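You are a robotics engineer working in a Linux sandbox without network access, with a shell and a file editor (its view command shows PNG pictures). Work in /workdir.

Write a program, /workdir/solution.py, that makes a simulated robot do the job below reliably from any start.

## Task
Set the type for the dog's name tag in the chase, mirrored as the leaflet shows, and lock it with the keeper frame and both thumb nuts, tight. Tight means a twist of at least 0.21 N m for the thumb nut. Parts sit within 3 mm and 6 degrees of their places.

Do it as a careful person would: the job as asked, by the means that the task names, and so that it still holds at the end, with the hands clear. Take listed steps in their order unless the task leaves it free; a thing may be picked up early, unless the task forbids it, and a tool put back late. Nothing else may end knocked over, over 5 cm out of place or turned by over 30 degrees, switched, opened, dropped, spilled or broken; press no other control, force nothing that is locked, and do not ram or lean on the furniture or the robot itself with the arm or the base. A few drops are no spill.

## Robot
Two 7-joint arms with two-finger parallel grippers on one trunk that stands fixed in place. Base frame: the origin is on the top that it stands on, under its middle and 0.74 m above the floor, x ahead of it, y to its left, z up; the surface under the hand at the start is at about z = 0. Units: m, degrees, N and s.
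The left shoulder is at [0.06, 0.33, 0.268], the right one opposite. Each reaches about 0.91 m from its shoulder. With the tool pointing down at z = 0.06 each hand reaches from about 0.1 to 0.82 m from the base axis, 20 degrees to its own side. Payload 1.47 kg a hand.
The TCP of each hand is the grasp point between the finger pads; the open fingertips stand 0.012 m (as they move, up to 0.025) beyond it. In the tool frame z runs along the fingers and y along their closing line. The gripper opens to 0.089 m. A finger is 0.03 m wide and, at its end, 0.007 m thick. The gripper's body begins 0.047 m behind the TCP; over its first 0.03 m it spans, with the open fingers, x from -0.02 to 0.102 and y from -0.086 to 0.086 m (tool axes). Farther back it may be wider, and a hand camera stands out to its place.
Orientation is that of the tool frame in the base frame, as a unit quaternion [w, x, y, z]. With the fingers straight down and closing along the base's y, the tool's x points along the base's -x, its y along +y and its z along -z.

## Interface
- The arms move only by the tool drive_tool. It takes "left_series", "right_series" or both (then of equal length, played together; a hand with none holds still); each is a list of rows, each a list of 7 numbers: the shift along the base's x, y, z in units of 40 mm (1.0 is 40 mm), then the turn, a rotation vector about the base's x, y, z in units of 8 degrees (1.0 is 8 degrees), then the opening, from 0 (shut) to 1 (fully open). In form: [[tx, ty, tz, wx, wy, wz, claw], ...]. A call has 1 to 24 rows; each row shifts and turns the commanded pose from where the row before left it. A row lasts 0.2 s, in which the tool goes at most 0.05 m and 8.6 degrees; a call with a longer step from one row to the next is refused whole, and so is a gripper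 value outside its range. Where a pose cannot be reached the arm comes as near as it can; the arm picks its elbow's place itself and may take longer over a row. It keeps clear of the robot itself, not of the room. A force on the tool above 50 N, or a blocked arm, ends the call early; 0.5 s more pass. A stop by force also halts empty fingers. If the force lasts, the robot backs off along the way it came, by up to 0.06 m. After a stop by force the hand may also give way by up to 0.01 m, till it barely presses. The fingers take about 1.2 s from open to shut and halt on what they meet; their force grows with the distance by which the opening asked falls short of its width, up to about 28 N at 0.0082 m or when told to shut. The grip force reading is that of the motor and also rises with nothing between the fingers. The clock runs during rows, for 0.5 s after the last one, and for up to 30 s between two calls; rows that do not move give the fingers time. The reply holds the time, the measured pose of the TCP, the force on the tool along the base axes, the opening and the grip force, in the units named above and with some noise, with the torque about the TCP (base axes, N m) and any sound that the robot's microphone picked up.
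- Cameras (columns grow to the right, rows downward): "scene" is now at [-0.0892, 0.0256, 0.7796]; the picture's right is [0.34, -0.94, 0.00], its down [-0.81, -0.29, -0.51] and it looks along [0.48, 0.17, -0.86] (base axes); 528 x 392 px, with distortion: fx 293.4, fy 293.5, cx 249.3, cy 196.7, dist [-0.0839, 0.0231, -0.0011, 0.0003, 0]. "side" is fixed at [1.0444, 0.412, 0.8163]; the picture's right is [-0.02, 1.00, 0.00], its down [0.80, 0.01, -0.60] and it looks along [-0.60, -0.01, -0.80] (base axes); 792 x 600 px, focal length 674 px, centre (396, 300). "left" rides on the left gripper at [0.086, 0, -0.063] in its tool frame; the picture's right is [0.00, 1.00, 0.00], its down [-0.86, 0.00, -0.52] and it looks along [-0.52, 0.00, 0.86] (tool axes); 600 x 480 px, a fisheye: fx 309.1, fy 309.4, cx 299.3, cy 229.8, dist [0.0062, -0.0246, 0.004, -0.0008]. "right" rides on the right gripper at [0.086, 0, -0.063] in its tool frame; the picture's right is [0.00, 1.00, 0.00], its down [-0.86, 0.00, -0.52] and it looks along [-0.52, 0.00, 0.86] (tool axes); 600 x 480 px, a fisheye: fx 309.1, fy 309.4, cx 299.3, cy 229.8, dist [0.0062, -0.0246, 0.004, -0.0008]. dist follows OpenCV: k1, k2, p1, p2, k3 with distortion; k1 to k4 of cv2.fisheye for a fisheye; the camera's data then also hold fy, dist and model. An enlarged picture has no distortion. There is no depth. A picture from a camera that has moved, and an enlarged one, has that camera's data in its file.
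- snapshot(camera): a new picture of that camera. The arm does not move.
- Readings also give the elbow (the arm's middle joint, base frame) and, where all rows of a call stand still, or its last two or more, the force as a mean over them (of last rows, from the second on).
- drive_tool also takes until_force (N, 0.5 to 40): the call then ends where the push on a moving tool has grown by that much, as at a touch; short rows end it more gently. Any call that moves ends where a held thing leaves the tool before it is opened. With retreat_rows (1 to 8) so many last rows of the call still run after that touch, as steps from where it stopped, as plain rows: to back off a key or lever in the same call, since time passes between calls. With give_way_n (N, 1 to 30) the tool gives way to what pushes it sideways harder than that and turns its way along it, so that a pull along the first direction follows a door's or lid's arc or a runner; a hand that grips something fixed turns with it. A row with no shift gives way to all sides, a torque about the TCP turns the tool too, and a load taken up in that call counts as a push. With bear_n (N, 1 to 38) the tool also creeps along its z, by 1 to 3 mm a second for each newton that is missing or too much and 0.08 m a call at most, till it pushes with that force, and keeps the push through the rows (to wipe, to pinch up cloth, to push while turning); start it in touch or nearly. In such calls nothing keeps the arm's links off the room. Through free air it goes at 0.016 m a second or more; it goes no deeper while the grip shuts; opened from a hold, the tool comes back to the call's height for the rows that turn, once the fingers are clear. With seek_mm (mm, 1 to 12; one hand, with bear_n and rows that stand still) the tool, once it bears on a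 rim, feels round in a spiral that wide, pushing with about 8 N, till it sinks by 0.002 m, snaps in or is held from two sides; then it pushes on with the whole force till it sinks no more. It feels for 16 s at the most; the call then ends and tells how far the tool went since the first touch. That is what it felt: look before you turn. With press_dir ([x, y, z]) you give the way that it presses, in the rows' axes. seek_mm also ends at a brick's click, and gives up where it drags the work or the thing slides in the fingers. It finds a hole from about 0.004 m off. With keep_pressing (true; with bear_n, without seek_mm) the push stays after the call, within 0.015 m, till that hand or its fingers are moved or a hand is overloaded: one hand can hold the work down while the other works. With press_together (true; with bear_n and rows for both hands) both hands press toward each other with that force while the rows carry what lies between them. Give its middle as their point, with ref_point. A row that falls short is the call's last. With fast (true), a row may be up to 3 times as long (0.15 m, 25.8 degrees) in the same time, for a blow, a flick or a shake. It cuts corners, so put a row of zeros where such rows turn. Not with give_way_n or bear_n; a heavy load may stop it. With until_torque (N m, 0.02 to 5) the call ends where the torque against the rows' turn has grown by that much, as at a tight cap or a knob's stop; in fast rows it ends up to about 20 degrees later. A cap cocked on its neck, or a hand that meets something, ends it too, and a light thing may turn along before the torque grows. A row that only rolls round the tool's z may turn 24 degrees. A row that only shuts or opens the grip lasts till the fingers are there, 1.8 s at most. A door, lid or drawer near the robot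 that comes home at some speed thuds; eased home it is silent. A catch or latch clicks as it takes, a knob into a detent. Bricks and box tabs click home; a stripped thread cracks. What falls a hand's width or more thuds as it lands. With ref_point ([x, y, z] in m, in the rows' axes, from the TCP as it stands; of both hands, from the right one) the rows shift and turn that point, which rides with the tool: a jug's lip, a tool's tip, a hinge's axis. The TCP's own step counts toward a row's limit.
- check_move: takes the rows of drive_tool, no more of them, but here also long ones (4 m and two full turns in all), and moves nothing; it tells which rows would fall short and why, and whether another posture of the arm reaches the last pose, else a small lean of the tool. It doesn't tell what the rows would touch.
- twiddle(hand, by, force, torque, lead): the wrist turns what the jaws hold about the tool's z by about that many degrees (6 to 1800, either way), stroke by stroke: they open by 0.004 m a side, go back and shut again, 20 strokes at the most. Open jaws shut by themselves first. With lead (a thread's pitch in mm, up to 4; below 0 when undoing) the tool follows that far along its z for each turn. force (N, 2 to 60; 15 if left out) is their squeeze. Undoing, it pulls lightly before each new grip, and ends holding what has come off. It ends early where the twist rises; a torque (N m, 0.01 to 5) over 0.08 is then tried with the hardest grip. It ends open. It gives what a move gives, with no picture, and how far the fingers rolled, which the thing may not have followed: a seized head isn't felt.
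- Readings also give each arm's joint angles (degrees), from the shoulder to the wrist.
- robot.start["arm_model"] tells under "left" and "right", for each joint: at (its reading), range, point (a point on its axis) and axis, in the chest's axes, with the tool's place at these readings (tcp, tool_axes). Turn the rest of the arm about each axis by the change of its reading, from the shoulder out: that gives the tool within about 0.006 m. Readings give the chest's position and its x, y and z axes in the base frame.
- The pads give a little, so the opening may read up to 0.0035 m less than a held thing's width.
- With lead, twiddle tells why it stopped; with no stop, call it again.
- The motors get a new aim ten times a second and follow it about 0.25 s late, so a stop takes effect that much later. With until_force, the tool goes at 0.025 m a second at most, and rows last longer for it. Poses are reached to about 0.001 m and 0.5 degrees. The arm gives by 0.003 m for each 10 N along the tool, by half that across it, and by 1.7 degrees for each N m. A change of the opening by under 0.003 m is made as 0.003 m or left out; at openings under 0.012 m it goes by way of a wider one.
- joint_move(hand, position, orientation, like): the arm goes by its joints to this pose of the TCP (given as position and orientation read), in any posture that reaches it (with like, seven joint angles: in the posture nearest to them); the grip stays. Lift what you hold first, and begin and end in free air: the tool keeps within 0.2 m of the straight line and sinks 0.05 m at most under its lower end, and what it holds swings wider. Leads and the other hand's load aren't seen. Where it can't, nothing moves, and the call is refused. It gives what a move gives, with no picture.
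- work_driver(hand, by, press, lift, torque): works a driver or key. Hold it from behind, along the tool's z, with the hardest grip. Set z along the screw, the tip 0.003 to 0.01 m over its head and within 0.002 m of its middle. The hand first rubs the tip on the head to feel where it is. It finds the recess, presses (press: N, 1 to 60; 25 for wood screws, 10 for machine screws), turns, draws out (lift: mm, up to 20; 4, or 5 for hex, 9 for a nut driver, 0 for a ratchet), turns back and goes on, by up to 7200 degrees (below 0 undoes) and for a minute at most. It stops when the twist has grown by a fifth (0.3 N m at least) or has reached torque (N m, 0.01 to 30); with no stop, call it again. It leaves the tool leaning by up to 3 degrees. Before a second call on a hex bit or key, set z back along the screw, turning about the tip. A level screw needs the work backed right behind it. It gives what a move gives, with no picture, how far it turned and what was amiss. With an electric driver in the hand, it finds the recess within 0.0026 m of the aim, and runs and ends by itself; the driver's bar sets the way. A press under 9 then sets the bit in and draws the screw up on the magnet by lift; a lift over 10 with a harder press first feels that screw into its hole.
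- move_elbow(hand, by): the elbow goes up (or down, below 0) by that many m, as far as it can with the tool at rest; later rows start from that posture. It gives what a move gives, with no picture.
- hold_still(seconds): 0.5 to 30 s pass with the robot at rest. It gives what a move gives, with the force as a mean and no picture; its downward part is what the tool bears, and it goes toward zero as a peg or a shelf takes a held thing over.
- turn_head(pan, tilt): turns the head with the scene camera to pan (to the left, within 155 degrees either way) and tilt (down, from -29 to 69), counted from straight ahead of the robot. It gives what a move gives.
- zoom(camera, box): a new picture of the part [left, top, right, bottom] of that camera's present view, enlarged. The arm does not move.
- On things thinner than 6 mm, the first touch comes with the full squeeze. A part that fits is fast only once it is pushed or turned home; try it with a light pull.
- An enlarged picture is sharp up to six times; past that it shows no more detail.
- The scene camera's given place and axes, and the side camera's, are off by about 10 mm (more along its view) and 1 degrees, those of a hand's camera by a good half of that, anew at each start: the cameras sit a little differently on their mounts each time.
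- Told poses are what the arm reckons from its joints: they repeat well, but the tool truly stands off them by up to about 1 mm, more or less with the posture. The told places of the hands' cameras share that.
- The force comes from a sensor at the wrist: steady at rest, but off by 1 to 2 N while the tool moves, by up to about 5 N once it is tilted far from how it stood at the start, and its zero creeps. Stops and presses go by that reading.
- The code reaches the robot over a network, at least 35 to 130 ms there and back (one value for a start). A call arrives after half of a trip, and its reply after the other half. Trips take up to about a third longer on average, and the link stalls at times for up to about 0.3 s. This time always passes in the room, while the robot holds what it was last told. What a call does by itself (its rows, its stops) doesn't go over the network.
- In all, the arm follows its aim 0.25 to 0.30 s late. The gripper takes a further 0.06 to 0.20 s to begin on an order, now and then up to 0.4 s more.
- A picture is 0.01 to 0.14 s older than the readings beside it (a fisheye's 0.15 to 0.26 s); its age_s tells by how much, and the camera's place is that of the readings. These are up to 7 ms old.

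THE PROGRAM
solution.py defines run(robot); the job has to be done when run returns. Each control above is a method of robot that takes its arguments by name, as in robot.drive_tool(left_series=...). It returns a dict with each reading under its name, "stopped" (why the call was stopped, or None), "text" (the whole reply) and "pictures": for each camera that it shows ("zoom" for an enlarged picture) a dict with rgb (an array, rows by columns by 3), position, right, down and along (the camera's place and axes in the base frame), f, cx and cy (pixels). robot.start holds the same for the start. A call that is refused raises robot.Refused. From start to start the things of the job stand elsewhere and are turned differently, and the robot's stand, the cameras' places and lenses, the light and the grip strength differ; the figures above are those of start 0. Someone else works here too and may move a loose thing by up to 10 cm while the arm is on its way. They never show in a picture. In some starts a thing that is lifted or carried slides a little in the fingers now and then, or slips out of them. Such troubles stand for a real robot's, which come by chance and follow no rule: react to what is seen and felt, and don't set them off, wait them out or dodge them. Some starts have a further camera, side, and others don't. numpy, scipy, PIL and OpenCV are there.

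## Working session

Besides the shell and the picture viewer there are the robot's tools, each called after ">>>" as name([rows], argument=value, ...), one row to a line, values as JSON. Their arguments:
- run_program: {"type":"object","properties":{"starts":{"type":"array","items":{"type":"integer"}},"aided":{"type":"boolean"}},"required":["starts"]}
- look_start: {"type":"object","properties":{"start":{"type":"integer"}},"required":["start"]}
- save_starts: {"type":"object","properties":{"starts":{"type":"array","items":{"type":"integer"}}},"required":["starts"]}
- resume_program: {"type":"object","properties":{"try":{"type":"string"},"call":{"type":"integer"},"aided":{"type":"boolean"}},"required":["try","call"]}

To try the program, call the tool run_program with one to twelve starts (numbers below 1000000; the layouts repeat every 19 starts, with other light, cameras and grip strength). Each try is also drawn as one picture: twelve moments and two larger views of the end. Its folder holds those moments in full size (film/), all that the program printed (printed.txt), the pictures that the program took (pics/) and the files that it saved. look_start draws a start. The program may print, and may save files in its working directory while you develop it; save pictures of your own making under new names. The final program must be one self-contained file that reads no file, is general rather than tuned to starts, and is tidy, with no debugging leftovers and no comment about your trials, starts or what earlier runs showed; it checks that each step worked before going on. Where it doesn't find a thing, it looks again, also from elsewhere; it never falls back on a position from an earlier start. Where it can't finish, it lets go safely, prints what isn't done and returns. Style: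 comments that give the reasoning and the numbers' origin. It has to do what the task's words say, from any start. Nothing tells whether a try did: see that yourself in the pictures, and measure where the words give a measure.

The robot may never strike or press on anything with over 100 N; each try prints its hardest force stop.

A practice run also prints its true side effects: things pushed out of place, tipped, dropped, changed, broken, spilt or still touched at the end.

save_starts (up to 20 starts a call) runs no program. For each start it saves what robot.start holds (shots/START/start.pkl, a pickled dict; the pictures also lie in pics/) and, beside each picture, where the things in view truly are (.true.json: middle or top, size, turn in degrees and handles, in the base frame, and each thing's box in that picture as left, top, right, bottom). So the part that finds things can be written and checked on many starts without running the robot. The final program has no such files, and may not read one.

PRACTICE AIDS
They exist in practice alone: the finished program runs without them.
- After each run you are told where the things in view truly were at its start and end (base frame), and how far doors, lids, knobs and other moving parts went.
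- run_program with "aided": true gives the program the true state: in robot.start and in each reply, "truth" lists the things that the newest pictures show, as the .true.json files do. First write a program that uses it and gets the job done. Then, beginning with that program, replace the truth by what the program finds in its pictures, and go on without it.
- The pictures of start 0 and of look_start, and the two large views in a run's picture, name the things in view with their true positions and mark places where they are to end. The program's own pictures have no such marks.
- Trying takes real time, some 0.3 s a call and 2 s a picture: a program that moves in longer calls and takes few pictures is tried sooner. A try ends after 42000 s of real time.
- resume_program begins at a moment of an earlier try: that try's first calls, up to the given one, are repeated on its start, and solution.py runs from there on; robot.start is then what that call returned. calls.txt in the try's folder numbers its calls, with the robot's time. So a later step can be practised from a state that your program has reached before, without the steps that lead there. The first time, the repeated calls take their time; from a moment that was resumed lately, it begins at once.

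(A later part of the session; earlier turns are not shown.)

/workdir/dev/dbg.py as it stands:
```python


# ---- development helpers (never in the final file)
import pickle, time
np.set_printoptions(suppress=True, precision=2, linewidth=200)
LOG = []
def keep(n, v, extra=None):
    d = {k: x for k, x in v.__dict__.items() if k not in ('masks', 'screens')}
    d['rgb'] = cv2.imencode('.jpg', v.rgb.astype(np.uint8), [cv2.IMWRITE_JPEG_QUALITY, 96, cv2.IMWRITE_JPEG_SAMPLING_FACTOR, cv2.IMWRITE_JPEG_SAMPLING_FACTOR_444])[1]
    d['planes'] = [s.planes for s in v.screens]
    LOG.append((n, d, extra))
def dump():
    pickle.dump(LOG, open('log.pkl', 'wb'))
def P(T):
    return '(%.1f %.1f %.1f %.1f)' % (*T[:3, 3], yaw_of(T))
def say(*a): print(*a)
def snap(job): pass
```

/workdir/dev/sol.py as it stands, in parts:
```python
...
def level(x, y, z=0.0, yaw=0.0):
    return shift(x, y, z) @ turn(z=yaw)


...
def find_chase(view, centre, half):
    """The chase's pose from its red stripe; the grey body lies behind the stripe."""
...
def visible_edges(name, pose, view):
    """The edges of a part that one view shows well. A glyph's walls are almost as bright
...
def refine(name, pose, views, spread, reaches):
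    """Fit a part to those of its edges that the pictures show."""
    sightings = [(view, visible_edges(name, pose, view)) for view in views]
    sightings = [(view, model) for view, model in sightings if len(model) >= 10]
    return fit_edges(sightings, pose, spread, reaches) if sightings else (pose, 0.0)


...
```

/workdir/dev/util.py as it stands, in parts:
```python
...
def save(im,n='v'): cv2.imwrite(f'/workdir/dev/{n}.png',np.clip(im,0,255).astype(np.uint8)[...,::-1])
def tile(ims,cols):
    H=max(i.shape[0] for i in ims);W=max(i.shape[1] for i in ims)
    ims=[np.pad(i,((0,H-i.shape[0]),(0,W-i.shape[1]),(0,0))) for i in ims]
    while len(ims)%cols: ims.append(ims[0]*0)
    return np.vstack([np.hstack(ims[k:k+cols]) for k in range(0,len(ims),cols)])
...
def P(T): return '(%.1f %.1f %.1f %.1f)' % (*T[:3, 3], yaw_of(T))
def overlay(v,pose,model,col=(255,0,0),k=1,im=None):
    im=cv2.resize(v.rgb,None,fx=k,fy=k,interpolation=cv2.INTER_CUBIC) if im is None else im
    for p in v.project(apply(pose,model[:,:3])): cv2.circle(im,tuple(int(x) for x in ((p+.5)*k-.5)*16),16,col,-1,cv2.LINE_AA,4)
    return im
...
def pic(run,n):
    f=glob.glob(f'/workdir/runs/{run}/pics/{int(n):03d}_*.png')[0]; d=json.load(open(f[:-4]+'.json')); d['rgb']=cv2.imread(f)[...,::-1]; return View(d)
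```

>>> run_program(starts=[80,81,82,83,84,85,86,87,88,89,90,91])

```text
start 80: the simulator could not run this start; take another

start 81: the program ran to its end; ended at 749 s after 563 calls; force stops 0; side effects: none; picture: runs/051_start81/film.png
truly, at the start (base frame, m): paw block middle [0.267, 0.142, 0.018], turned -173.0 degrees; letter m block middle [0.285, -0.127, 0.018], turned 57.0 degrees; letter a block middle [0.147, -0.002, 0.018], turned 133.0 degrees; letter p block middle [0.141, 0.176, 0.018], turned 168.0 degrees; letter l block middle [0.177, -0.228, 0.018], turned 146.0 degrees; letter e block middle [0.079, -0.231, 0.018], turned -45.0 degrees; bone block middle [0.023, 0.14, 0.018], turned 49.0 degrees; keeper frame middle [0.524, -0.397, 0.016], turned -37.0 degrees; thumb nut middle [0.293, -0.346, 0.007], turned -172.0 degrees; thumb nut middle [0.413, -0.195, 0.007], turned 116.0 degrees; leaflet middle [0.518, 0.004, 0.133], turned -28.0 degrees; frame rest middle [0.524, -0.397, 0.006], turned -37.0 degrees; letter t block middle [0.099, 0.081, 0.018], turned -43.0 degrees; leather name tag middle [0.178, 0.235, 0.002], turned -39.0 degrees
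truly, at the end (base frame, m): paw block middle [0.289, -0.243, 0.03], turned -45.0 degrees; letter m block middle [0.273, -0.227, 0.03], turned -45.0 degrees; letter a block middle [0.258, -0.213, 0.03], turned -45.0 degrees; letter p block middle [0.246, -0.2, 0.03], turned -45.0 degrees; letter l block middle [0.235, -0.189, 0.03], turned -45.0 degrees; letter e block middle [0.224, -0.179, 0.03], turned -45.0 degrees; bone block middle [0.21, -0.164, 0.03], turned 135.0 degrees; keeper frame middle [0.249, -0.203, 0.026], turned 135.0 degrees; thumb nut middle [0.179, -0.133, 0.037], turned 117.0 degrees; thumb nut middle [0.319, -0.274, 0.037], turned 98.0 degrees
Done: the type is set and locked, and both nuts are tight.

start 82: the program ran to its end; ended at 646 s after 495 calls; force stops 0; side effects: none; picture: runs/051_start82/film.png
truly, at the start (base frame, m): paw block middle [0.226, 0.144, 0.018], turned -105.0 degrees; letter m block middle [0.153, -0.134, 0.018], turned -171.0 degrees; letter a block middle [0.358, -0.114, 0.018], turned -57.0 degrees; letter p block middle [-0.033, 0.112, 0.018], turned 100.0 degrees; letter l block middle [0.246, 0.025, 0.018], turned -64.0 degrees; letter e block middle [0.167, 0.001, 0.018], turned 145.0 degrees; bone block middle [0.118, 0.195, 0.018], turned 55.0 degrees; keeper frame middle [0.634, -0.378, 0.016], turned -62.0 degrees; thumb nut middle [0.448, -0.321, 0.007], turned -131.0 degrees; thumb nut middle [0.422, -0.193, 0.007], turned 179.0 degrees; leaflet middle [0.595, -0.009, 0.133], turned -33.0 degrees; letter t block middle [0.17, 0.081, 0.018], turned -43.0 degrees; leather name tag middle [0.249, 0.235, 0.002], turned -39.0 degrees; frame rest middle [0.634, -0.378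, 0.006], turned -62.0 degrees
truly, at the end (base frame, m): paw block middle [0.359, -0.243, 0.03], turned -45.0 degrees; letter m block middle [0.343, -0.227, 0.03], turned -45.0 degrees; letter a block middle [0.329, -0.213, 0.03], turned -45.0 degrees; letter p block middle [0.316, -0.2, 0.03], turned -45.0 degrees; letter l block middle [0.306, -0.189, 0.03], turned -45.0 degrees; letter e block middle [0.295, -0.179, 0.03], turned -45.0 degrees; bone block middle [0.281, -0.164, 0.03], turned 135.0 degrees; keeper frame middle [0.32, -0.204, 0.026], turned 135.0 degrees; thumb nut middle [0.39, -0.274, 0.037], turned -149.0 degrees; thumb nut middle [0.249, -0.133, 0.037], turned 171.0 degrees
Done: the type is set and locked, and both nuts are tight.

start 83: the program ran to its end; ended at 746 s after 551 calls; force stops 0; side effects: none; picture: runs/051_start83/film.png
truly, at the start (base frame, m): paw block middle [0.579, 0.386, 0.018], turned 86.0 degrees; letter m block middle [0.688, 0.42, 0.018], turned 173.0 degrees; letter a block middle [0.579, 0.558, 0.018], turned 157.0 degrees; letter p block middle [0.535, 0.298, 0.018], turned -107.0 degrees; letter l block middle [0.513, 0.376, 0.018], turned -139.0 degrees; letter e block middle [0.484, 0.241, 0.018], turned 137.0 degrees; bone block middle [0.473, 0.501, 0.018], turned 42.0 degrees; keeper frame middle [0.17, -0.021, 0.016], turned -145.0 degrees; thumb nut middle [0.507, 0.108, 0.007], turned 25.0 degrees; thumb nut middle [0.269, -0.1, 0.007], turned -119.0 degrees; leaflet middle [0.59, -0.026, 0.133], turned -133.0 degrees; letter t block middle [0.646, 0.396, 0.018], turned -133.0 degrees; frame rest middle [0.17, -0.021, 0.006], turned -145.0 degrees
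truly, at the end (base frame, m): paw block middle [0.323, 0.206, 0.03], turned -135.0 degrees; letter m block middle [0.339, 0.222, 0.03], turned -135.0 degrees; letter a block middle [0.353, 0.237, 0.03], turned -135.0 degrees; letter p block middle [0.366, 0.249, 0.03], turned -135.0 degrees; letter l block middle [0.377, 0.26, 0.03], turned -135.0 degrees; letter e block middle [0.387, 0.271, 0.03], turned -135.0 degrees; bone block middle [0.401, 0.285, 0.03], turned -135.0 degrees; keeper frame middle [0.362, 0.246, 0.026], turned 45.0 degrees; thumb nut middle [0.432, 0.316, 0.037], turned 58.0 degrees; thumb nut middle [0.292, 0.176, 0.037], turned 94.0 degrees
nut: the nut is not seen clearly where it was
nut: the nut has slid far in the fingers
Done: the type is set and locked, and both nuts are tight.

start 84: the program ran to its end; ended at 1707 s after 1216 calls; force stops 0; side effects: none; picture: runs/051_start84/film.png
truly, at the start (base frame, m): paw block middle [0.061, -0.1, 0.018], turned 136.0 degrees; letter m block middle [0.471, -0.316, 0.018], turned -125.0 degrees; letter a block middle [0.381, -0.006, 0.018], turned -33.0 degrees; letter p block middle [0.288, 0.078, 0.018], turned 27.0 degrees; letter l block middle [0.405, -0.133, 0.018], turned 19.0 degrees; letter e block middle [0.127, -0.062, 0.018], turned -10.0 degrees; bone block middle [0.292, -0.299, 0.018], turned 176.0 degrees; keeper frame middle [0.663, -0.277, 0.016], turned -49.0 degrees; thumb nut middle [0.436, -0.464, 0.007], turned 62.0 degrees; thumb nut middle [0.433, -0.052, 0.007], turned 46.0 degrees; leaflet middle [0.599, 0.016, 0.133], turned -48.0 degrees; letter t block middle [0.17, 0.081, 0.018], turned -43.0 degrees
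truly, at the end (base frame, m): paw block middle [0.061, -0.1, 0.018], turned 136.0 degrees; letter m block middle [0.471, -0.316, 0.018], turned -125.0 degrees; letter a block middle [0.381, -0.006, 0.018], turned -33.0 degrees; letter p block middle [0.288, 0.078, 0.018], turned 27.0 degrees; letter l block middle [0.429, -0.126, 0.018], turned -35.0 degrees; letter e block middle [0.237, -0.284, 0.018], turned 105.0 degrees; bone block middle [0.28, -0.324, 0.018], turned -45.0 degrees; keeper frame middle [0.663, -0.277, 0.016], turned -49.0 degrees; thumb nut middle [0.436, -0.464, 0.007], turned 62.0 degrees; thumb nut middle [0.433, -0.052, 0.007], turned 46.0 degrees
bone: the chase is not seen clearly
bone: the chase is not seen clearly
bone: the chase is not seen clearly
bone: stopped (left hand): the held thing left the tool; the commanded pose is now the measured one
bone: the chase is not seen clearly
bone: the chase is not seen clearly
bone: the chase is not seen clearly
bone: the bone slipped out of the fingers
bone: the bone does not sit in its place
E: the chase is not seen clearly
E: the E does not sit in its place
E: no hand can take the E where it is
E: no hand can take the E where it is
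bone: the chase is not seen clearly
bone: stopped (left hand): the held thing left the tool; the commanded pose is now the measured one
bone: the chase is not seen clearly
bone: the chase is not seen clearly
bone: the chase is not seen clearly
bone: the chase is not seen clearly
Not done: the bone is not in its place; the E is not in its place; the L is not in its place; the P is not in its place; the A is not in its place; the M is not in its place; the paw is not in its place; the keeper is not in its place; the nut is not in its place; the nut is not in its place

start 85: the program ran to its end; ended at 1042 s after 706 calls; force stops 0; side effects: none; picture: runs/051_start85/film.png
truly, at the start (base frame, m): paw block middle [0.676, 0.34, 0.018], turned 118.0 degrees; letter m block middle [0.452, 0.14, 0.018], turned -85.0 degrees; letter a block middle [0.544, 0.512, 0.018], turned -33.0 degrees; letter p block middle [0.785, 0.477, 0.018], turned -40.0 degrees; letter l block middle [0.491, 0.178, 0.018], turned -44.0 degrees; letter e block middle [0.545, 0.222, 0.018], turned 128.0 degrees; bone block middle [0.566, 0.337, 0.018], turned -143.0 degrees; keeper frame middle [0.186, 0.009, 0.016], turned -140.0 degrees; thumb nut middle [0.366, 0.11, 0.007], turned 131.0 degrees; thumb nut middle [0.127, 0.136, 0.007], turned 171.0 degrees; leaflet middle [0.553, -0.01, 0.133], turned -145.0 degrees; frame rest middle [0.186, 0.009, 0.006], turned -140.0 degrees; letter t block middle [0.646, 0.396, 0.018], turned -133.0 degrees
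truly, at the end (base frame, m): paw block middle [0.323, 0.207, 0.03], turned -135.0 degrees; letter m block middle [0.339, 0.222, 0.03], turned -135.0 degrees; letter a block middle [0.353, 0.237, 0.03], turned -135.0 degrees; letter p block middle [0.365, 0.25, 0.03], turned -135.0 degrees; letter l block middle [0.376, 0.261, 0.03], turned -135.0 degrees; letter e block middle [0.387, 0.271, 0.03], turned -135.0 degrees; bone block middle [0.401, 0.285, 0.03], turned 45.0 degrees; keeper frame middle [0.362, 0.246, 0.026], turned -135.0 degrees; thumb nut middle [0.432, 0.316, 0.037], turned -148.0 degrees; thumb nut middle [0.292, 0.176, 0.037], turned -118.0 degrees
bone: stopped (left hand): the held thing left the tool; the commanded pose is now the measured one
bone: stopped (left hand): the held thing left the tool; the commanded pose is now the measured one
bone: stopped (left hand): the held thing left the tool; the commanded pose is now the measured one
bone: stopped (left hand): the held thing left the tool; the commanded pose is now the measured one
Done: the type is set and locked, and both nuts are tight.

start 86: the program ran to its end; ended at 642 s after 485 calls; force stops 0; side effects: none; picture: runs/051_start86/film.png
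truly, at the start (base frame, m): paw block middle [0.277, -0.056, 0.018], turned 119.0 degrees; letter m block middle [0.074, 0.136, 0.018], turned -34.0 degrees; letter a block middle [0.386, -0.079, 0.018], turned 162.0 degrees; letter p block middle [0.517, -0.208, 0.018], turned -34.0 degrees; letter l block middle [0.336, 0.05, 0.018], turned 132.0 degrees; letter e block middle [0.164, 0.023, 0.018], turned 180.0 degrees; bone block middle [0.111, 0.041, 0.018], turned 53.0 degrees; keeper frame middle [0.55, -0.363, 0.016], turned -32.0 degrees; thumb nut middle [0.372, -0.134, 0.007], turned -56.0 degrees; thumb nut middle [0.452, -0.137, 0.007], turned 118.0 degrees; leaflet middle [0.559, 0.059, 0.133], turned -47.0 degrees; letter t block middle [0.17, 0.081, 0.018], turned -43.0 degrees; frame rest middle [0.55, -0.363, 0.006], turned -32.0 degrees; leather name tag middle [0.249, 0.235, 0.002], turned -39.0 degrees
truly, at the end (base frame, m): paw block middle [0.359, -0.243, 0.03], turned -45.0 degrees; letter m block middle [0.343, -0.227, 0.03], turned -46.0 degrees; letter a block middle [0.329, -0.213, 0.03], turned -45.0 degrees; letter p block middle [0.317, -0.2, 0.03], turned -45.0 degrees; letter l block middle [0.306, -0.189, 0.03], turned -45.0 degrees; letter e block middle [0.295, -0.179, 0.03], turned -45.0 degrees; bone block middle [0.281, -0.164, 0.03], turned -45.0 degrees; keeper frame middle [0.32, -0.203, 0.026], turned 135.0 degrees; thumb nut middle [0.249, -0.133, 0.037], turned -67.0 degrees; thumb nut middle [0.39, -0.274, 0.037], turned 101.0 degrees
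Done: the type is set and locked, and both nuts are tight.

start 87: the program ran to its end; ended at 850 s after 624 calls; force stops 0; side effects: none; picture: runs/051_start87/film.png
truly, at the start (base frame, m): paw block middle [0.23, 0.081, 0.018], turned -102.0 degrees; letter m block middle [0.204, -0.036, 0.018], turned -130.0 degrees; letter a block middle [0.173, 0.14, 0.018], turned -110.0 degrees; letter p block middle [0.339, -0.043, 0.018], turned -152.0 degrees; letter l block middle [0.111, 0.028, 0.018], turned 174.0 degrees; letter e block middle [0.115, -0.11, 0.018], turned 55.0 degrees; bone block middle [0.258, -0.023, 0.018], turned -66.0 degrees; keeper frame middle [0.608, -0.329, 0.016], turned -42.0 degrees; thumb nut middle [0.555, -0.439, 0.007], turned 5.0 degrees; thumb nut middle [0.398, -0.158, 0.007], turned -80.0 degrees; leaflet middle [0.508, 0.028, 0.133], turned -40.0 degrees; frame rest middle [0.608, -0.329, 0.006], turned -42.0 degrees; letter t block middle [0.17, 0.081, 0.018], turned -43.0 degrees; leather name tag middle [0.249, 0.235, 0.002], turned -39.0 degrees
truly, at the end (base frame, m): paw block middle [0.359, -0.242, 0.03], turned -45.0 degrees; letter m block middle [0.343, -0.227, 0.03], turned -45.0 degrees; letter a block middle [0.329, -0.213, 0.03], turned -45.0 degrees; letter p block middle [0.316, -0.2, 0.03], turned -45.0 degrees; letter l block middle [0.305, -0.189, 0.03], turned -45.0 degrees; letter e block middle [0.295, -0.179, 0.03], turned -45.0 degrees; bone block middle [0.281, -0.164, 0.03], turned -45.0 degrees; keeper frame middle [0.32, -0.204, 0.026], turned 135.0 degrees; thumb nut middle [0.39, -0.274, 0.037], turned 46.0 degrees; thumb nut middle [0.249, -0.133,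 0.037], turned -92.0 degrees
E: stopped in row 5 (left hand): the held thing left the tool; the commanded pose is now the measured one
keeper: stopped (right hand): the held thing left the tool; the commanded pose is now the measured one
nut: the nut is not seen clearly where it was
Done: the type is set and locked, and both nuts are tight.

start 88: the program ran to its end; ended at 690 s after 514 calls; force stops 0; side effects: none; picture: runs/051_start88/film.png
truly, at the start (base frame, m): paw block middle [0.314, -0.083, 0.018], turned 128.0 degrees; letter m block middle [0.395, -0.112, 0.018], turned 49.0 degrees; letter a block middle [0.235, -0.069, 0.018], turned 151.0 degrees; letter p block middle [0.253, -0.235, 0.018], turned -115.0 degrees; letter l block middle [0.274, 0.029, 0.018], turned -98.0 degrees; letter e block middle [0.131, -0.032, 0.018], turned -149.0 degrees; bone block middle [0.202, -0.183, 0.018], turned -129.0 degrees; keeper frame middle [0.647, -0.355, 0.016], turned -12.0 degrees; thumb nut middle [0.448, -0.226, 0.007], turned 42.0 degrees; thumb nut middle [0.45, -0.355, 0.007], turned -32.0 degrees; leaflet middle [0.575, 0.01, 0.133], turned -48.0 degrees; letter t block middle [0.17, 0.081, 0.018], turned -43.0 degrees; leather name tag middle [0.249, 0.235, 0.002], turned -39.0 degrees; frame rest middle [0.647, -0.355, 0.006], turned -12.0 degrees
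truly, at the end (base frame, m): paw block middle [0.359, -0.243, 0.03], turned -45.0 degrees; letter m block middle [0.344, -0.228, 0.03], turned -44.0 degrees; letter a block middle [0.329, -0.213, 0.03], turned -44.0 degrees; letter p block middle [0.316, -0.2, 0.03], turned -45.0 degrees; letter l block middle [0.305, -0.189, 0.03], turned -45.0 degrees; letter e block middle [0.295, -0.179, 0.03], turned -45.0 degrees; bone block middle [0.281, -0.164, 0.03], turned -45.0 degrees; keeper frame middle [0.32, -0.204, 0.026], turned -45.0 degrees; thumb nut middle [0.249, -0.133, 0.037], turned -149.0 degrees; thumb nut middle [0.39, -0.274, 0.037], turned -28.0 degrees
nut: the nut is not seen clearly where it was
Done: the type is set and locked, and both nuts are tight.

start 89: the program ran to its end; ended at 636 s after 492 calls; force stops 0; side effects: none; picture: runs/051_start89/film.png
truly, at the start (base frame, m): paw block middle [0.376, -0.139, 0.018], turned -155.0 degrees; letter m block middle [0.13, 0.129, 0.018], turned 21.0 degrees; letter a block middle [0.313, 0.087, 0.018], turned -161.0 degrees; letter p block middle [0.301, -0.08, 0.018], turned -89.0 degrees; letter l block middle [0.19, 0.124, 0.018], turned 94.0 degrees; letter e block middle [0.338, -0.053, 0.018], turned 172.0 degrees; bone block middle [0.195, -0.016, 0.018], turned 71.0 degrees; keeper frame middle [0.65, -0.287, 0.016], turned -39.0 degrees; thumb nut middle [0.487, -0.144, 0.007], turned -55.0 degrees; thumb nut middle [0.598, -0.479, 0.007], turned -156.0 degrees; leaflet middle [0.572, 0.046, 0.133], turned -48.0 degrees; frame rest middle [0.65, -0.287, 0.006], turned -39.0 degrees
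truly, at the end (base frame, m): paw block middle [0.359, -0.243, 0.03], turned -44.0 degrees; letter m block middle [0.344, -0.227, 0.03], turned -45.0 degrees; letter a block middle [0.329, -0.213, 0.03], turned -45.0 degrees; letter p block middle [0.317, -0.2, 0.03], turned -45.0 degrees; letter l block middle [0.306, -0.189, 0.03], turned -45.0 degrees; letter e block middle [0.295, -0.179, 0.03], turned -45.0 degrees; bone block middle [0.281, -0.164, 0.03], turned -45.0 degrees; keeper frame middle [0.32, -0.203, 0.026], turned 135.0 degrees; thumb nut middle [0.249, -0.133, 0.037], turned 115.0 degrees; thumb nut middle [0.39, -0.274, 0.037], turned 149.0 degrees
Done: the type is set and locked, and both nuts are tight.

start 90: the program ran to its end; ended at 939 s after 666 calls; force stops 0; side effects: none; picture: runs/051_start90/film.png
truly, at the start (base frame, m): paw block middle [0.629, 0.009, 0.018], turned 146.0 degrees; letter m block middle [0.287, -0.213, 0.018], turned -44.0 degrees; letter a block middle [0.341, -0.154, 0.018], turned 176.0 degrees; letter p block middle [0.459, 0.01, 0.018], turned -25.0 degrees; letter l block middle [0.522, -0.119, 0.018], turned -11.0 degrees; letter e block middle [0.413, -0.081, 0.018], turned -167.0 degrees; bone block middle [0.494, 0.133, 0.018], turned 3.0 degrees; keeper frame middle [0.82, 0.032, 0.016], turned 6.0 degrees; thumb nut middle [0.545, 0.021, 0.007], turned -156.0 degrees; thumb nut middle [0.892, -0.189, 0.007], turned 109.0 degrees; letter t block middle [0.313, 0.027, 0.018], turned 2.0 degrees; leather name tag middle [0.26, 0.192, 0.002], turned 6.0 degrees; leaflet middle [0.756, 0.246, 0.133], turned -8.0 degrees
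truly, at the end (base frame, m): paw block middle [0.677, -0.068, 0.03], turned -1.0 degrees; letter m block middle [0.653, -0.068, 0.03], turned -1.0 degrees; letter a block middle [0.633, -0.068, 0.03], turned 0.0 degrees; letter p block middle [0.615, -0.068, 0.03], turned 0.0 degrees; letter l block middle [0.6, -0.068, 0.03], turned 0.0 degrees; letter e block middle [0.585, -0.068, 0.03], turned 0.0 degrees; bone block middle [0.565, -0.068, 0.03], turned 180.0 degrees; keeper frame middle [0.62, -0.068, 0.026], turned 0.0 degrees; thumb nut middle [0.52, -0.068, 0.037], turned -169.0 degrees; thumb nut middle [0.72, -0.068, 0.037], turned 156.0 degrees
M: stopped in row 6 (right hand): the held thing left the tool; the commanded pose is now the measured one
M: stopped (right hand): the held thing left the tool; the commanded pose is now the measured one
M: stopped in row 5 (right hand): the held thing left the tool; the commanded pose is now the measured one
Done: the type is set and locked, and both nuts are tight.

start 91: the program ran to its end; ended at 703 s after 556 calls; force stops 0; side effects: none; picture: runs/051_start91/film.png
truly, at the start (base frame, m): paw block middle [0.108, -0.185, 0.018], turned -173.0 degrees; letter m block middle [0.219, -0.086, 0.018], turned 151.0 degrees; letter a block middle [0.115, 0.084, 0.018], turned 26.0 degrees; letter p block middle [0.204, -0.19, 0.018], turned -68.0 degrees; letter l block middle [0.256, 0.147, 0.018], turned -47.0 degrees; letter e block middle [0.024, -0.099, 0.018], turned 123.0 degrees; bone block middle [0.151, 0.154, 0.018], turned 22.0 degrees; keeper frame middle [0.53, -0.268, 0.016], turned -65.0 degrees; thumb nut middle [0.284, -0.303, 0.007], turned 44.0 degrees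; thumb nut middle [0.748, -0.27, 0.007], turned 113.0 degrees; leaflet middle [0.578, 0.005, 0.133], turned -49.0 degrees; frame rest middle [0.53, -0.268, 0.006], turned -65.0 degrees
truly, at the end (base frame, m): paw block middle [0.359, -0.243, 0.03], turned -45.0 degrees; letter m block middle [0.344, -0.227, 0.03], turned -45.0 degrees; letter a block middle [0.329, -0.213, 0.03], turned -45.0 degrees; letter p block middle [0.317, -0.2, 0.03], turned -45.0 degrees; letter l block middle [0.306, -0.189, 0.03], turned -45.0 degrees; letter e block middle [0.295, -0.179, 0.03], turned -45.0 degrees; bone block middle [0.281, -0.164, 0.03], turned -45.0 degrees; keeper frame middle [0.32, -0.204, 0.026], turned 135.0 degrees; thumb nut middle [0.249, -0.133, 0.037], turned -148.0 degrees; thumb nut middle [0.39, -0.274, 0.037], turned 56.0 degrees
keeper: the keeper does not go into its place
Done: the type is set and locked, and both nuts are tight.
```

```bash
cd /workdir && cat dev/pics.py && cat dev/util.py && ls runs/051_start84/pics | wc -l && sed -n 1,130p runs/051_start84/calls.txt | cut -c1-150
```

```text
from util import *
run=sys.argv[1]; ims=[]
for n in sys.argv[2:]:
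    f=glob.glob(f'/workdir/runs/{run}/pics/{int(n):03d}_*.png')[0]; im=cv2.imread(f)[...,::-1].astype(np.float32)
    ims.append(cv2.resize(im,(500,int(500*im.shape[0]/im.shape[1]))))
save(tile(ims,3))
import pickle,glob,json,sys
from sol import *
np.set_printoptions(suppress=True,precision=2,linewidth=160)
def mk(d):
    v=View.__new__(View); v.__dict__.update(d); v.rgb=v.rgb.astype(np.float32); return v
def save(im,n='v'): cv2.imwrite(f'/workdir/dev/{n}.png',np.clip(im,0,255).astype(np.uint8)[...,::-1])
def tile(ims,cols):
    H=max(i.shape[0] for i in ims);W=max(i.shape[1] for i in ims)
    ims=[np.pad(i,((0,H-i.shape[0]),(0,W-i.shape[1]),(0,0))) for i in ims]
    while len(ims)%cols: ims.append(ims[0]*0)
    return np.vstack([np.hstack(ims[k:k+cols]) for k in range(0,len(ims),cols)])
def truth(s):
    T={}
    for f in glob.glob(f'/workdir/shots/{s%19}/pics/*.true.json'):
        for t in json.load(open(f))['things']: T[(t['name'],tuple(t['centre']))]=t
    out=[]
    for t in T.values():
        n=t['name'].replace(' block','').replace('letter ','').replace('thumb ','').replace(' frame','')
        out.append((n.upper() if len(n)==1 else n,level(t['centre'][0]*1000,t['centre'][1]*1000,t['foot_top_z'][0]*1000,t['yaw'])))
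    return out
def start(s): return pickle.load(open(f'/workdir/shots/{s}/start.pkl','rb'))
def mk(d):
    v=View.__new__(View); v.__dict__.update(d); v.screens=[]
    if v.rgb.ndim<3: v.rgb=cv2.imdecode(v.rgb,1)
    for p in d.get('planes',[]): s=Solid.__new__(Solid); s.planes=p; v.screens.append(s)
    v.rgb=v.rgb.astype(np.float32); return v
def log(name): return pickle.load(open(glob.glob(f'/workdir/runs/{name}/log.pkl')[-1],'rb'))
def P(T): return '(%.1f %.1f %.1f %.1f)' % (*T[:3, 3], yaw_of(T))
def overlay(v,pose,model,col=(255,0,0),k=1,im=None):
    im=cv2.resize(v.rgb,None,fx=k,fy=k,interpolation=cv2.INTER_CUBIC) if im is None else im
    for p in v.project(apply(pose,model[:,:3])): cv2.circle(im,tuple(int(x) for x in ((p+.5)*k-.5)*16),16,col,-1,cv2.LINE_AA,4)
    return im
def state(path):
    CL={c.__name__:c for c in (Job,Hand,Kinematics,Room,Bench,Head,Planner,Part,Solid,Move,Grasp)}
    class Up(pickle.Unpickler):
        def persistent_load(s,p): return (None if p=='robot' else CL[p]) if isinstance(p,str) else mk(p)
    return Up(open('/workdir/runs/'+path,'rb')).load()
def pic(run,n):
    f=glob.glob(f'/workdir/runs/{run}/pics/{int(n):03d}_*.png')[0]; d=json.load(open(f[:-4]+'.json')); d['rgb']=cv2.imread(f)[...,::-1]; return View(d)
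1192
1 0.1 s snapshot
2 0.3 s snapshot
3 2.0 s drive_tool
4 5.4 s joint_move
5 6.5 s drive_tool
6 10.1 s joint_move
7 11.2 s drive_tool
8 11.4 s zoom
9 11.6 s zoom
10 13.8 s drive_tool
11 14.0 s zoom
12 16.3 s drive_tool
13 16.4 s zoom
14 16.7 s zoom
15 18.7 s drive_tool
16 18.8 s zoom
17 21.1 s drive_tool
18 22.5 s turn_head
19 22.6 s snapshot
20 22.8 s zoom
21 27.1 s joint_move
22 28.2 s drive_tool
23 28.4 s snapshot
24 33.0 s joint_move
25 34.2 s drive_tool
26 34.3 s snapshot
27 34.5 s snapshot
28 36.9 s joint_move
29 37.1 s snapshot
30 37.2 s zoom
31 37.6 s zoom
32 37.8 s zoom
33 38.3 s zoom
34 38.6 s zoom
35 39.0 s zoom
36 39.4 s zoom
37 39.8 s zoom
38 40.2 s zoom
39 40.5 s zoom
40 40.8 s zoom
41 41.0 s zoom
42 41.3 s zoom
43 42.4 s joint_move
44 42.5 s snapshot
45 42.7 s zoom
46 43.0 s zoom
47 43.2 s zoom
48 43.5 s zoom
49 43.8 s zoom
50 44.1 s zoom
51 44.5 s zoom
52 44.8 s zoom
53 45.1 s zoom
54 45.6 s zoom
55 46.0 s zoom
56 46.3 s zoom
57 46.9 s zoom
58 47.1 s zoom
59 47.4 s zoom
60 47.7 s zoom
61 47.9 s zoom
62 49.8 s joint_move
63 49.9 s snapshot
64 50.1 s zoom
65 50.4 s zoom
66 50.6 s zoom
67 50.9 s zoom
68 51.4 s zoom
69 51.6 s zoom
70 51.8 s zoom
71 52.1 s zoom
72 52.4 s zoom
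73 52.6 s zoom
74 53.0 s zoom
75 53.4 s zoom
76 53.9 s zoom
77 54.1 s zoom
78 54.4 s zoom
79 54.8 s zoom
80 55.4 s zoom
81 55.6 s zoom
82 56.0 s zoom
83 56.2 s zoom
84 56.7 s zoom
85 57.1 s zoom
86 57.4 s zoom
87 59.2 s joint_move
88 60.8 s joint_move
89 60.9 s snapshot
90 61.1 s zoom
91 61.4 s zoom
92 61.7 s zoom
93 61.9 s zoom
94 62.3 s zoom
95 62.5 s zoom
96 62.8 s zoom
97 63.1 s zoom
98 63.3 s zoom
99 63.7 s zoom
100 64.1 s zoom
101 64.5 s zoom
102 64.9 s zoom
103 65.2 s zoom
104 65.5 s zoom
105 65.9 s zoom
106 66.1 s zoom
107 66.4 s zoom
108 66.7 s zoom
109 66.9 s zoom
110 69.3 s drive_tool
111 70.8 s joint_move
112 73.6 s joint_move
113 77.6 s joint_move
114 78.7 s drive_tool
115 78.8 s snapshot
116 79.3 s zoom
117 79.6 s check_move
118 83.4 s drive_tool
119 83.5 s zoom
120 84.9 s drive_tool
121 86.6 s drive_tool
122 86.8 s zoom
123 88.9 s drive_tool
124 92.5 s joint_move
125 93.6 s drive_tool
126 93.8 s zoom
127 93.9 s snapshot
128 97.3 s drive_tool
129 97.4 s zoom
130 97.6 s snapshot
```

View /workdir/runs/051_start84/film.png

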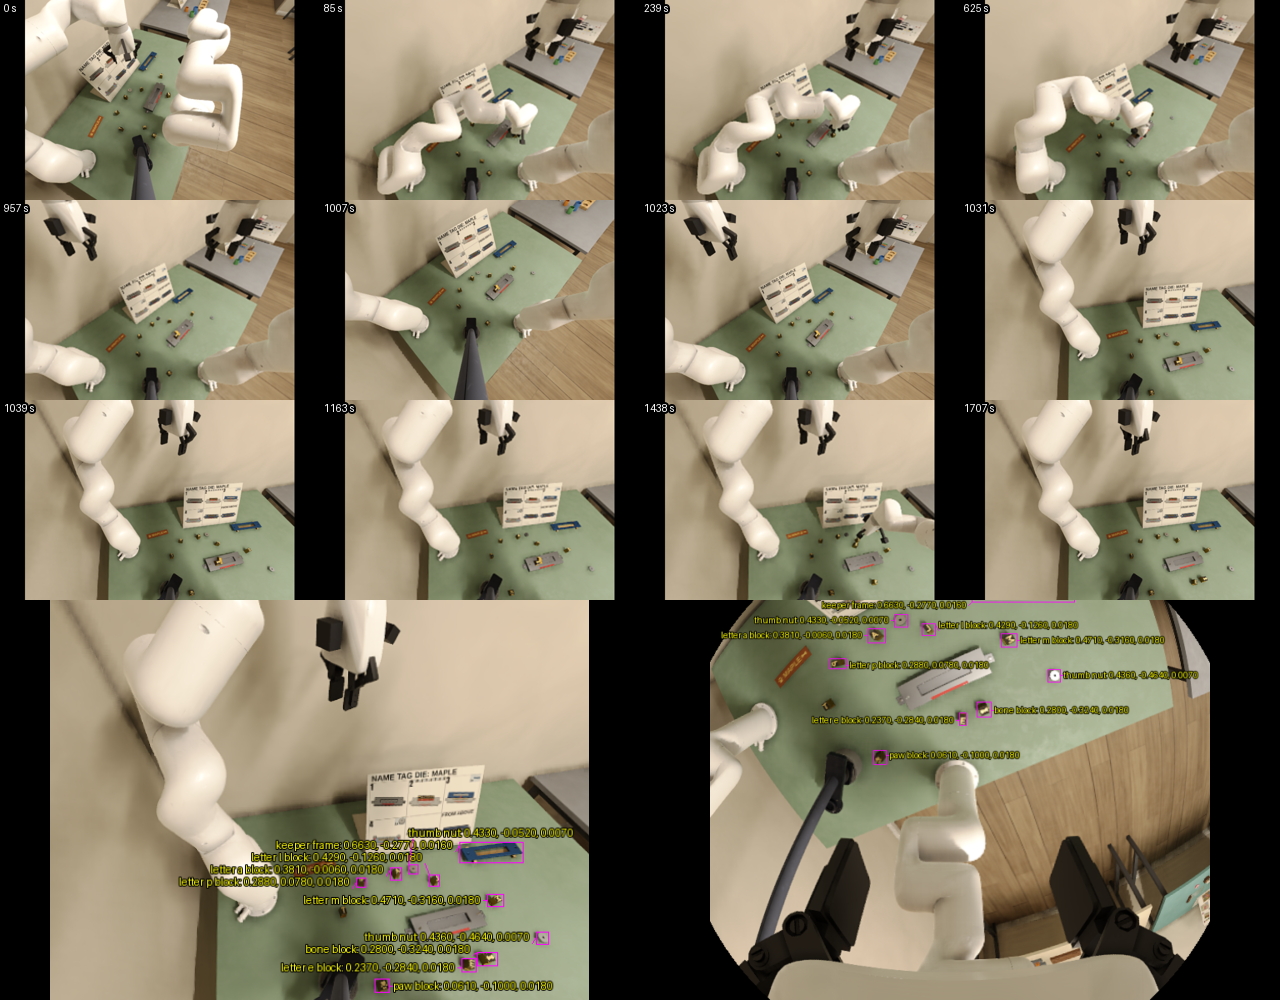

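```bash
cd /workdir && ls runs/051_start84/pics | grep png | sed -n '1,125p' | tr '\n' ' '; echo; sed -n 130,175p runs/051_start84/calls.txt | tr '\n' ';'; cat runs/051_start84/pics/$(ls runs/051_start84/pics | grep json | sed -n 12p)
```

```text
000_left.png 000_right.png 000_scene.png 000_side.png 001_left.png 002_right.png 010_zoom.png 011_zoom.png 013_zoom.png 016_zoom.png 017_zoom.png 019_zoom.png 023_scene.png 024_zoom.png 028_left.png 032_left.png 033_left.png 035_left.png 036_zoom.png 037_zoom.png 038_zoom.png 039_zoom.png 040_zoom.png 041_zoom.png 042_zoom.png 044_zoom.png 045_zoom.png 046_zoom.png 047_zoom.png 048_zoom.png 049_zoom.png 051_right.png 052_zoom.png 053_zoom.png 054_zoom.png 055_zoom.png 056_zoom.png 057_zoom.png 058_zoom.png 060_zoom.png 061_zoom.png 062_zoom.png 063_zoom.png 064_zoom.png 065_zoom.png 066_zoom.png 067_zoom.png 068_zoom.png 069_zoom.png 072_left.png 073_zoom.png 074_zoom.png 075_zoom.png 076_zoom.png 077_zoom.png 078_zoom.png 079_zoom.png 080_zoom.png 081_zoom.png 082_zoom.png 083_zoom.png 084_zoom.png 085_zoom.png 086_zoom.png 087_zoom.png 088_zoom.png 090_zoom.png 091_zoom.png 092_zoom.png 093_zoom.png 094_zoom.png 095_zoom.png 096_zoom.png 1005_zoom.png 1008_zoom.png 100_right.png 1011_zoom.png 1016_left.png 1019_left.png 101_zoom.png 1023_left.png 1027_right.png 1028_zoom.png 102_zoom.png 1031_right.png 1032_zoom.png 1035_right.png 1036_zoom.png 103_zoom.png 104_zoom.png 1053_left.png 1054_zoom.png 1057_zoom.png 105_zoom.png 1060_zoom.png 1065_zoom.png 1066_left.png 1068_zoom.png 1069_left.png 106_zoom.png 1079_left.png 107_zoom.png 1080_zoom.png 1083_zoom.png 1086_zoom.png 108_zoom.png 1093_left.png 1096_left.png 1099_left.png 109_zoom.png 1103_right.png 1104_zoom.png 1107_right.png 1108_zoom.png 110_zoom.png 1112_right.png 1113_zoom.png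 1116_left.png 1117_zoom.png 1118_zoom.png 1119_zoom.png 111_zoom.png 1120_zoom.png 1121_zoom.png 1122_zoom.png 
130 97.6 s snapshot;131 99.6 s drive_tool;132 101.5 s drive_tool;133 105.1 s joint_move;134 106.2 s drive_tool;135 109.4 s drive_tool;136 111.7 s drive_tool;137 113.2 s drive_tool;138 114.9 s drive_tool;139 116.3 s drive_tool;140 116.4 s snapshot;141 117.0 s zoom;142 117.2 s check_move;143 121.1 s drive_tool;144 121.3 s zoom;145 122.7 s drive_tool;146 124.4 s drive_tool;147 124.7 s zoom;148 126.8 s drive_tool;149 130.4 s joint_move;150 131.5 s drive_tool;151 131.6 s zoom;152 131.8 s snapshot;153 135.1 s drive_tool;154 135.3 s zoom;155 135.5 s snapshot;156 137.4 s drive_tool;157 139.4 s drive_tool;158 142.9 s joint_move;159 144.0 s drive_tool;160 147.2 s drive_tool;161 149.4 s drive_tool;162 150.9 s drive_tool;163 152.6 s drive_tool;164 153.9 s drive_tool;165 154.1 s snapshot;166 154.6 s zoom;167 154.9 s check_move;168 158.7 s drive_tool;169 158.8 s zoom;170 160.2 s drive_tool;171 161.9 s drive_tool;172 162.0 s zoom;173 164.3 s drive_tool;174 167.9 s joint_move;175 169.0 s drive_tool;{"position": [0.3949, -0.2084, 0.6619], "right": [0.3418, -0.9397, 0.0023], "down": [-0.8046, -0.2914, 0.5174], "along": [-0.4856, -0.1787, -0.8557], "f": 782.2, "cx": 302.4, "cy": -21.5, "age_s": 0.187}
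```

```bash
cd /workdir && ls runs/051_start84/pics | grep png | sort -n | sed -n '95,150p' | tr '\n' ' '; cat dev/build.sh; dev/build.sh >/dev/null; cp dev/final_v1.py solution.py
```

```text
129_left.png 130_zoom.png 133_zoom.png 137_zoom.png 142_zoom.png 143_left.png 145_zoom.png 146_left.png 159_left.png 160_zoom.png 164_zoom.png 167_zoom.png 172_zoom.png 173_left.png 175_zoom.png 176_left.png 188_left.png 189_zoom.png 193_zoom.png 196_zoom.png 201_zoom.png 202_left.png 204_zoom.png 205_left.png 216_left.png 219_left.png 223_left.png 228_right.png 229_zoom.png 232_right.png 233_zoom.png 237_right.png 238_zoom.png 245_left.png 246_zoom.png 249_zoom.png 252_zoom.png 257_zoom.png 258_left.png 260_zoom.png 261_left.png 272_left.png 273_zoom.png 276_zoom.png 280_zoom.png 284_zoom.png 285_left.png 287_zoom.png 288_left.png 299_left.png 300_zoom.png 303_zoom.png 307_zoom.png 311_zoom.png 312_left.png 314_zoom.png #!/bin/bash
cd /workdir; cat src/*.py "$@" > solution.py; python3 -m py_compile solution.py && cat src/*.py dev/dbg.py > dev/sol.py
```

```bash
cd /workdir/dev && cat > t84.py <<'E'
from util import *
run='051_start84'
guess=level(320,-203.5,22,-45)
ims=[]
for n in (33,143,146,173,176):
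    v=pic(run,n)
    g=find_chase(v,[320,-203],200)
    g=guess if g is None else g
    pose,share=refine('chase',g,[v],[5,5,5,1,1,2],(6,4,2,1,.6))
    print(n,P(g),P(pose),round(share,2),v.pose[:3,3])
    ims.append(overlay(v,pose,visible_edges('chase',pose,v),k=1))
save(tile(ims,3))
E
python3 t84.py
```

```text
33 (315.9 -202.9 22.0 -45.5) (316.5 -203.1 24.6 -45.4) 0.85 [ 258.4 -238.6  215.7]
143 (317.8 -206.2 22.0 -45.0) (316.6 -207.1 18.3 -45.5) 0.88 [ 341.8 -229.1  183.1]
146 (318.3 -206.5 22.0 -46.0) (316.3 -206.9 18.0 -45.5) 0.9 [ 343.7 -227.6  128.7]
173 (317.3 -205.7 22.0 -45.0) (316.5 -206.7 18.5 -45.5) 0.88 [ 342.6 -229.1  182.1]
176 (318.0 -206.0 22.0 -45.0) (316.5 -206.8 18.0 -45.5) 0.84 [ 344.4 -228.4  128.1]
```

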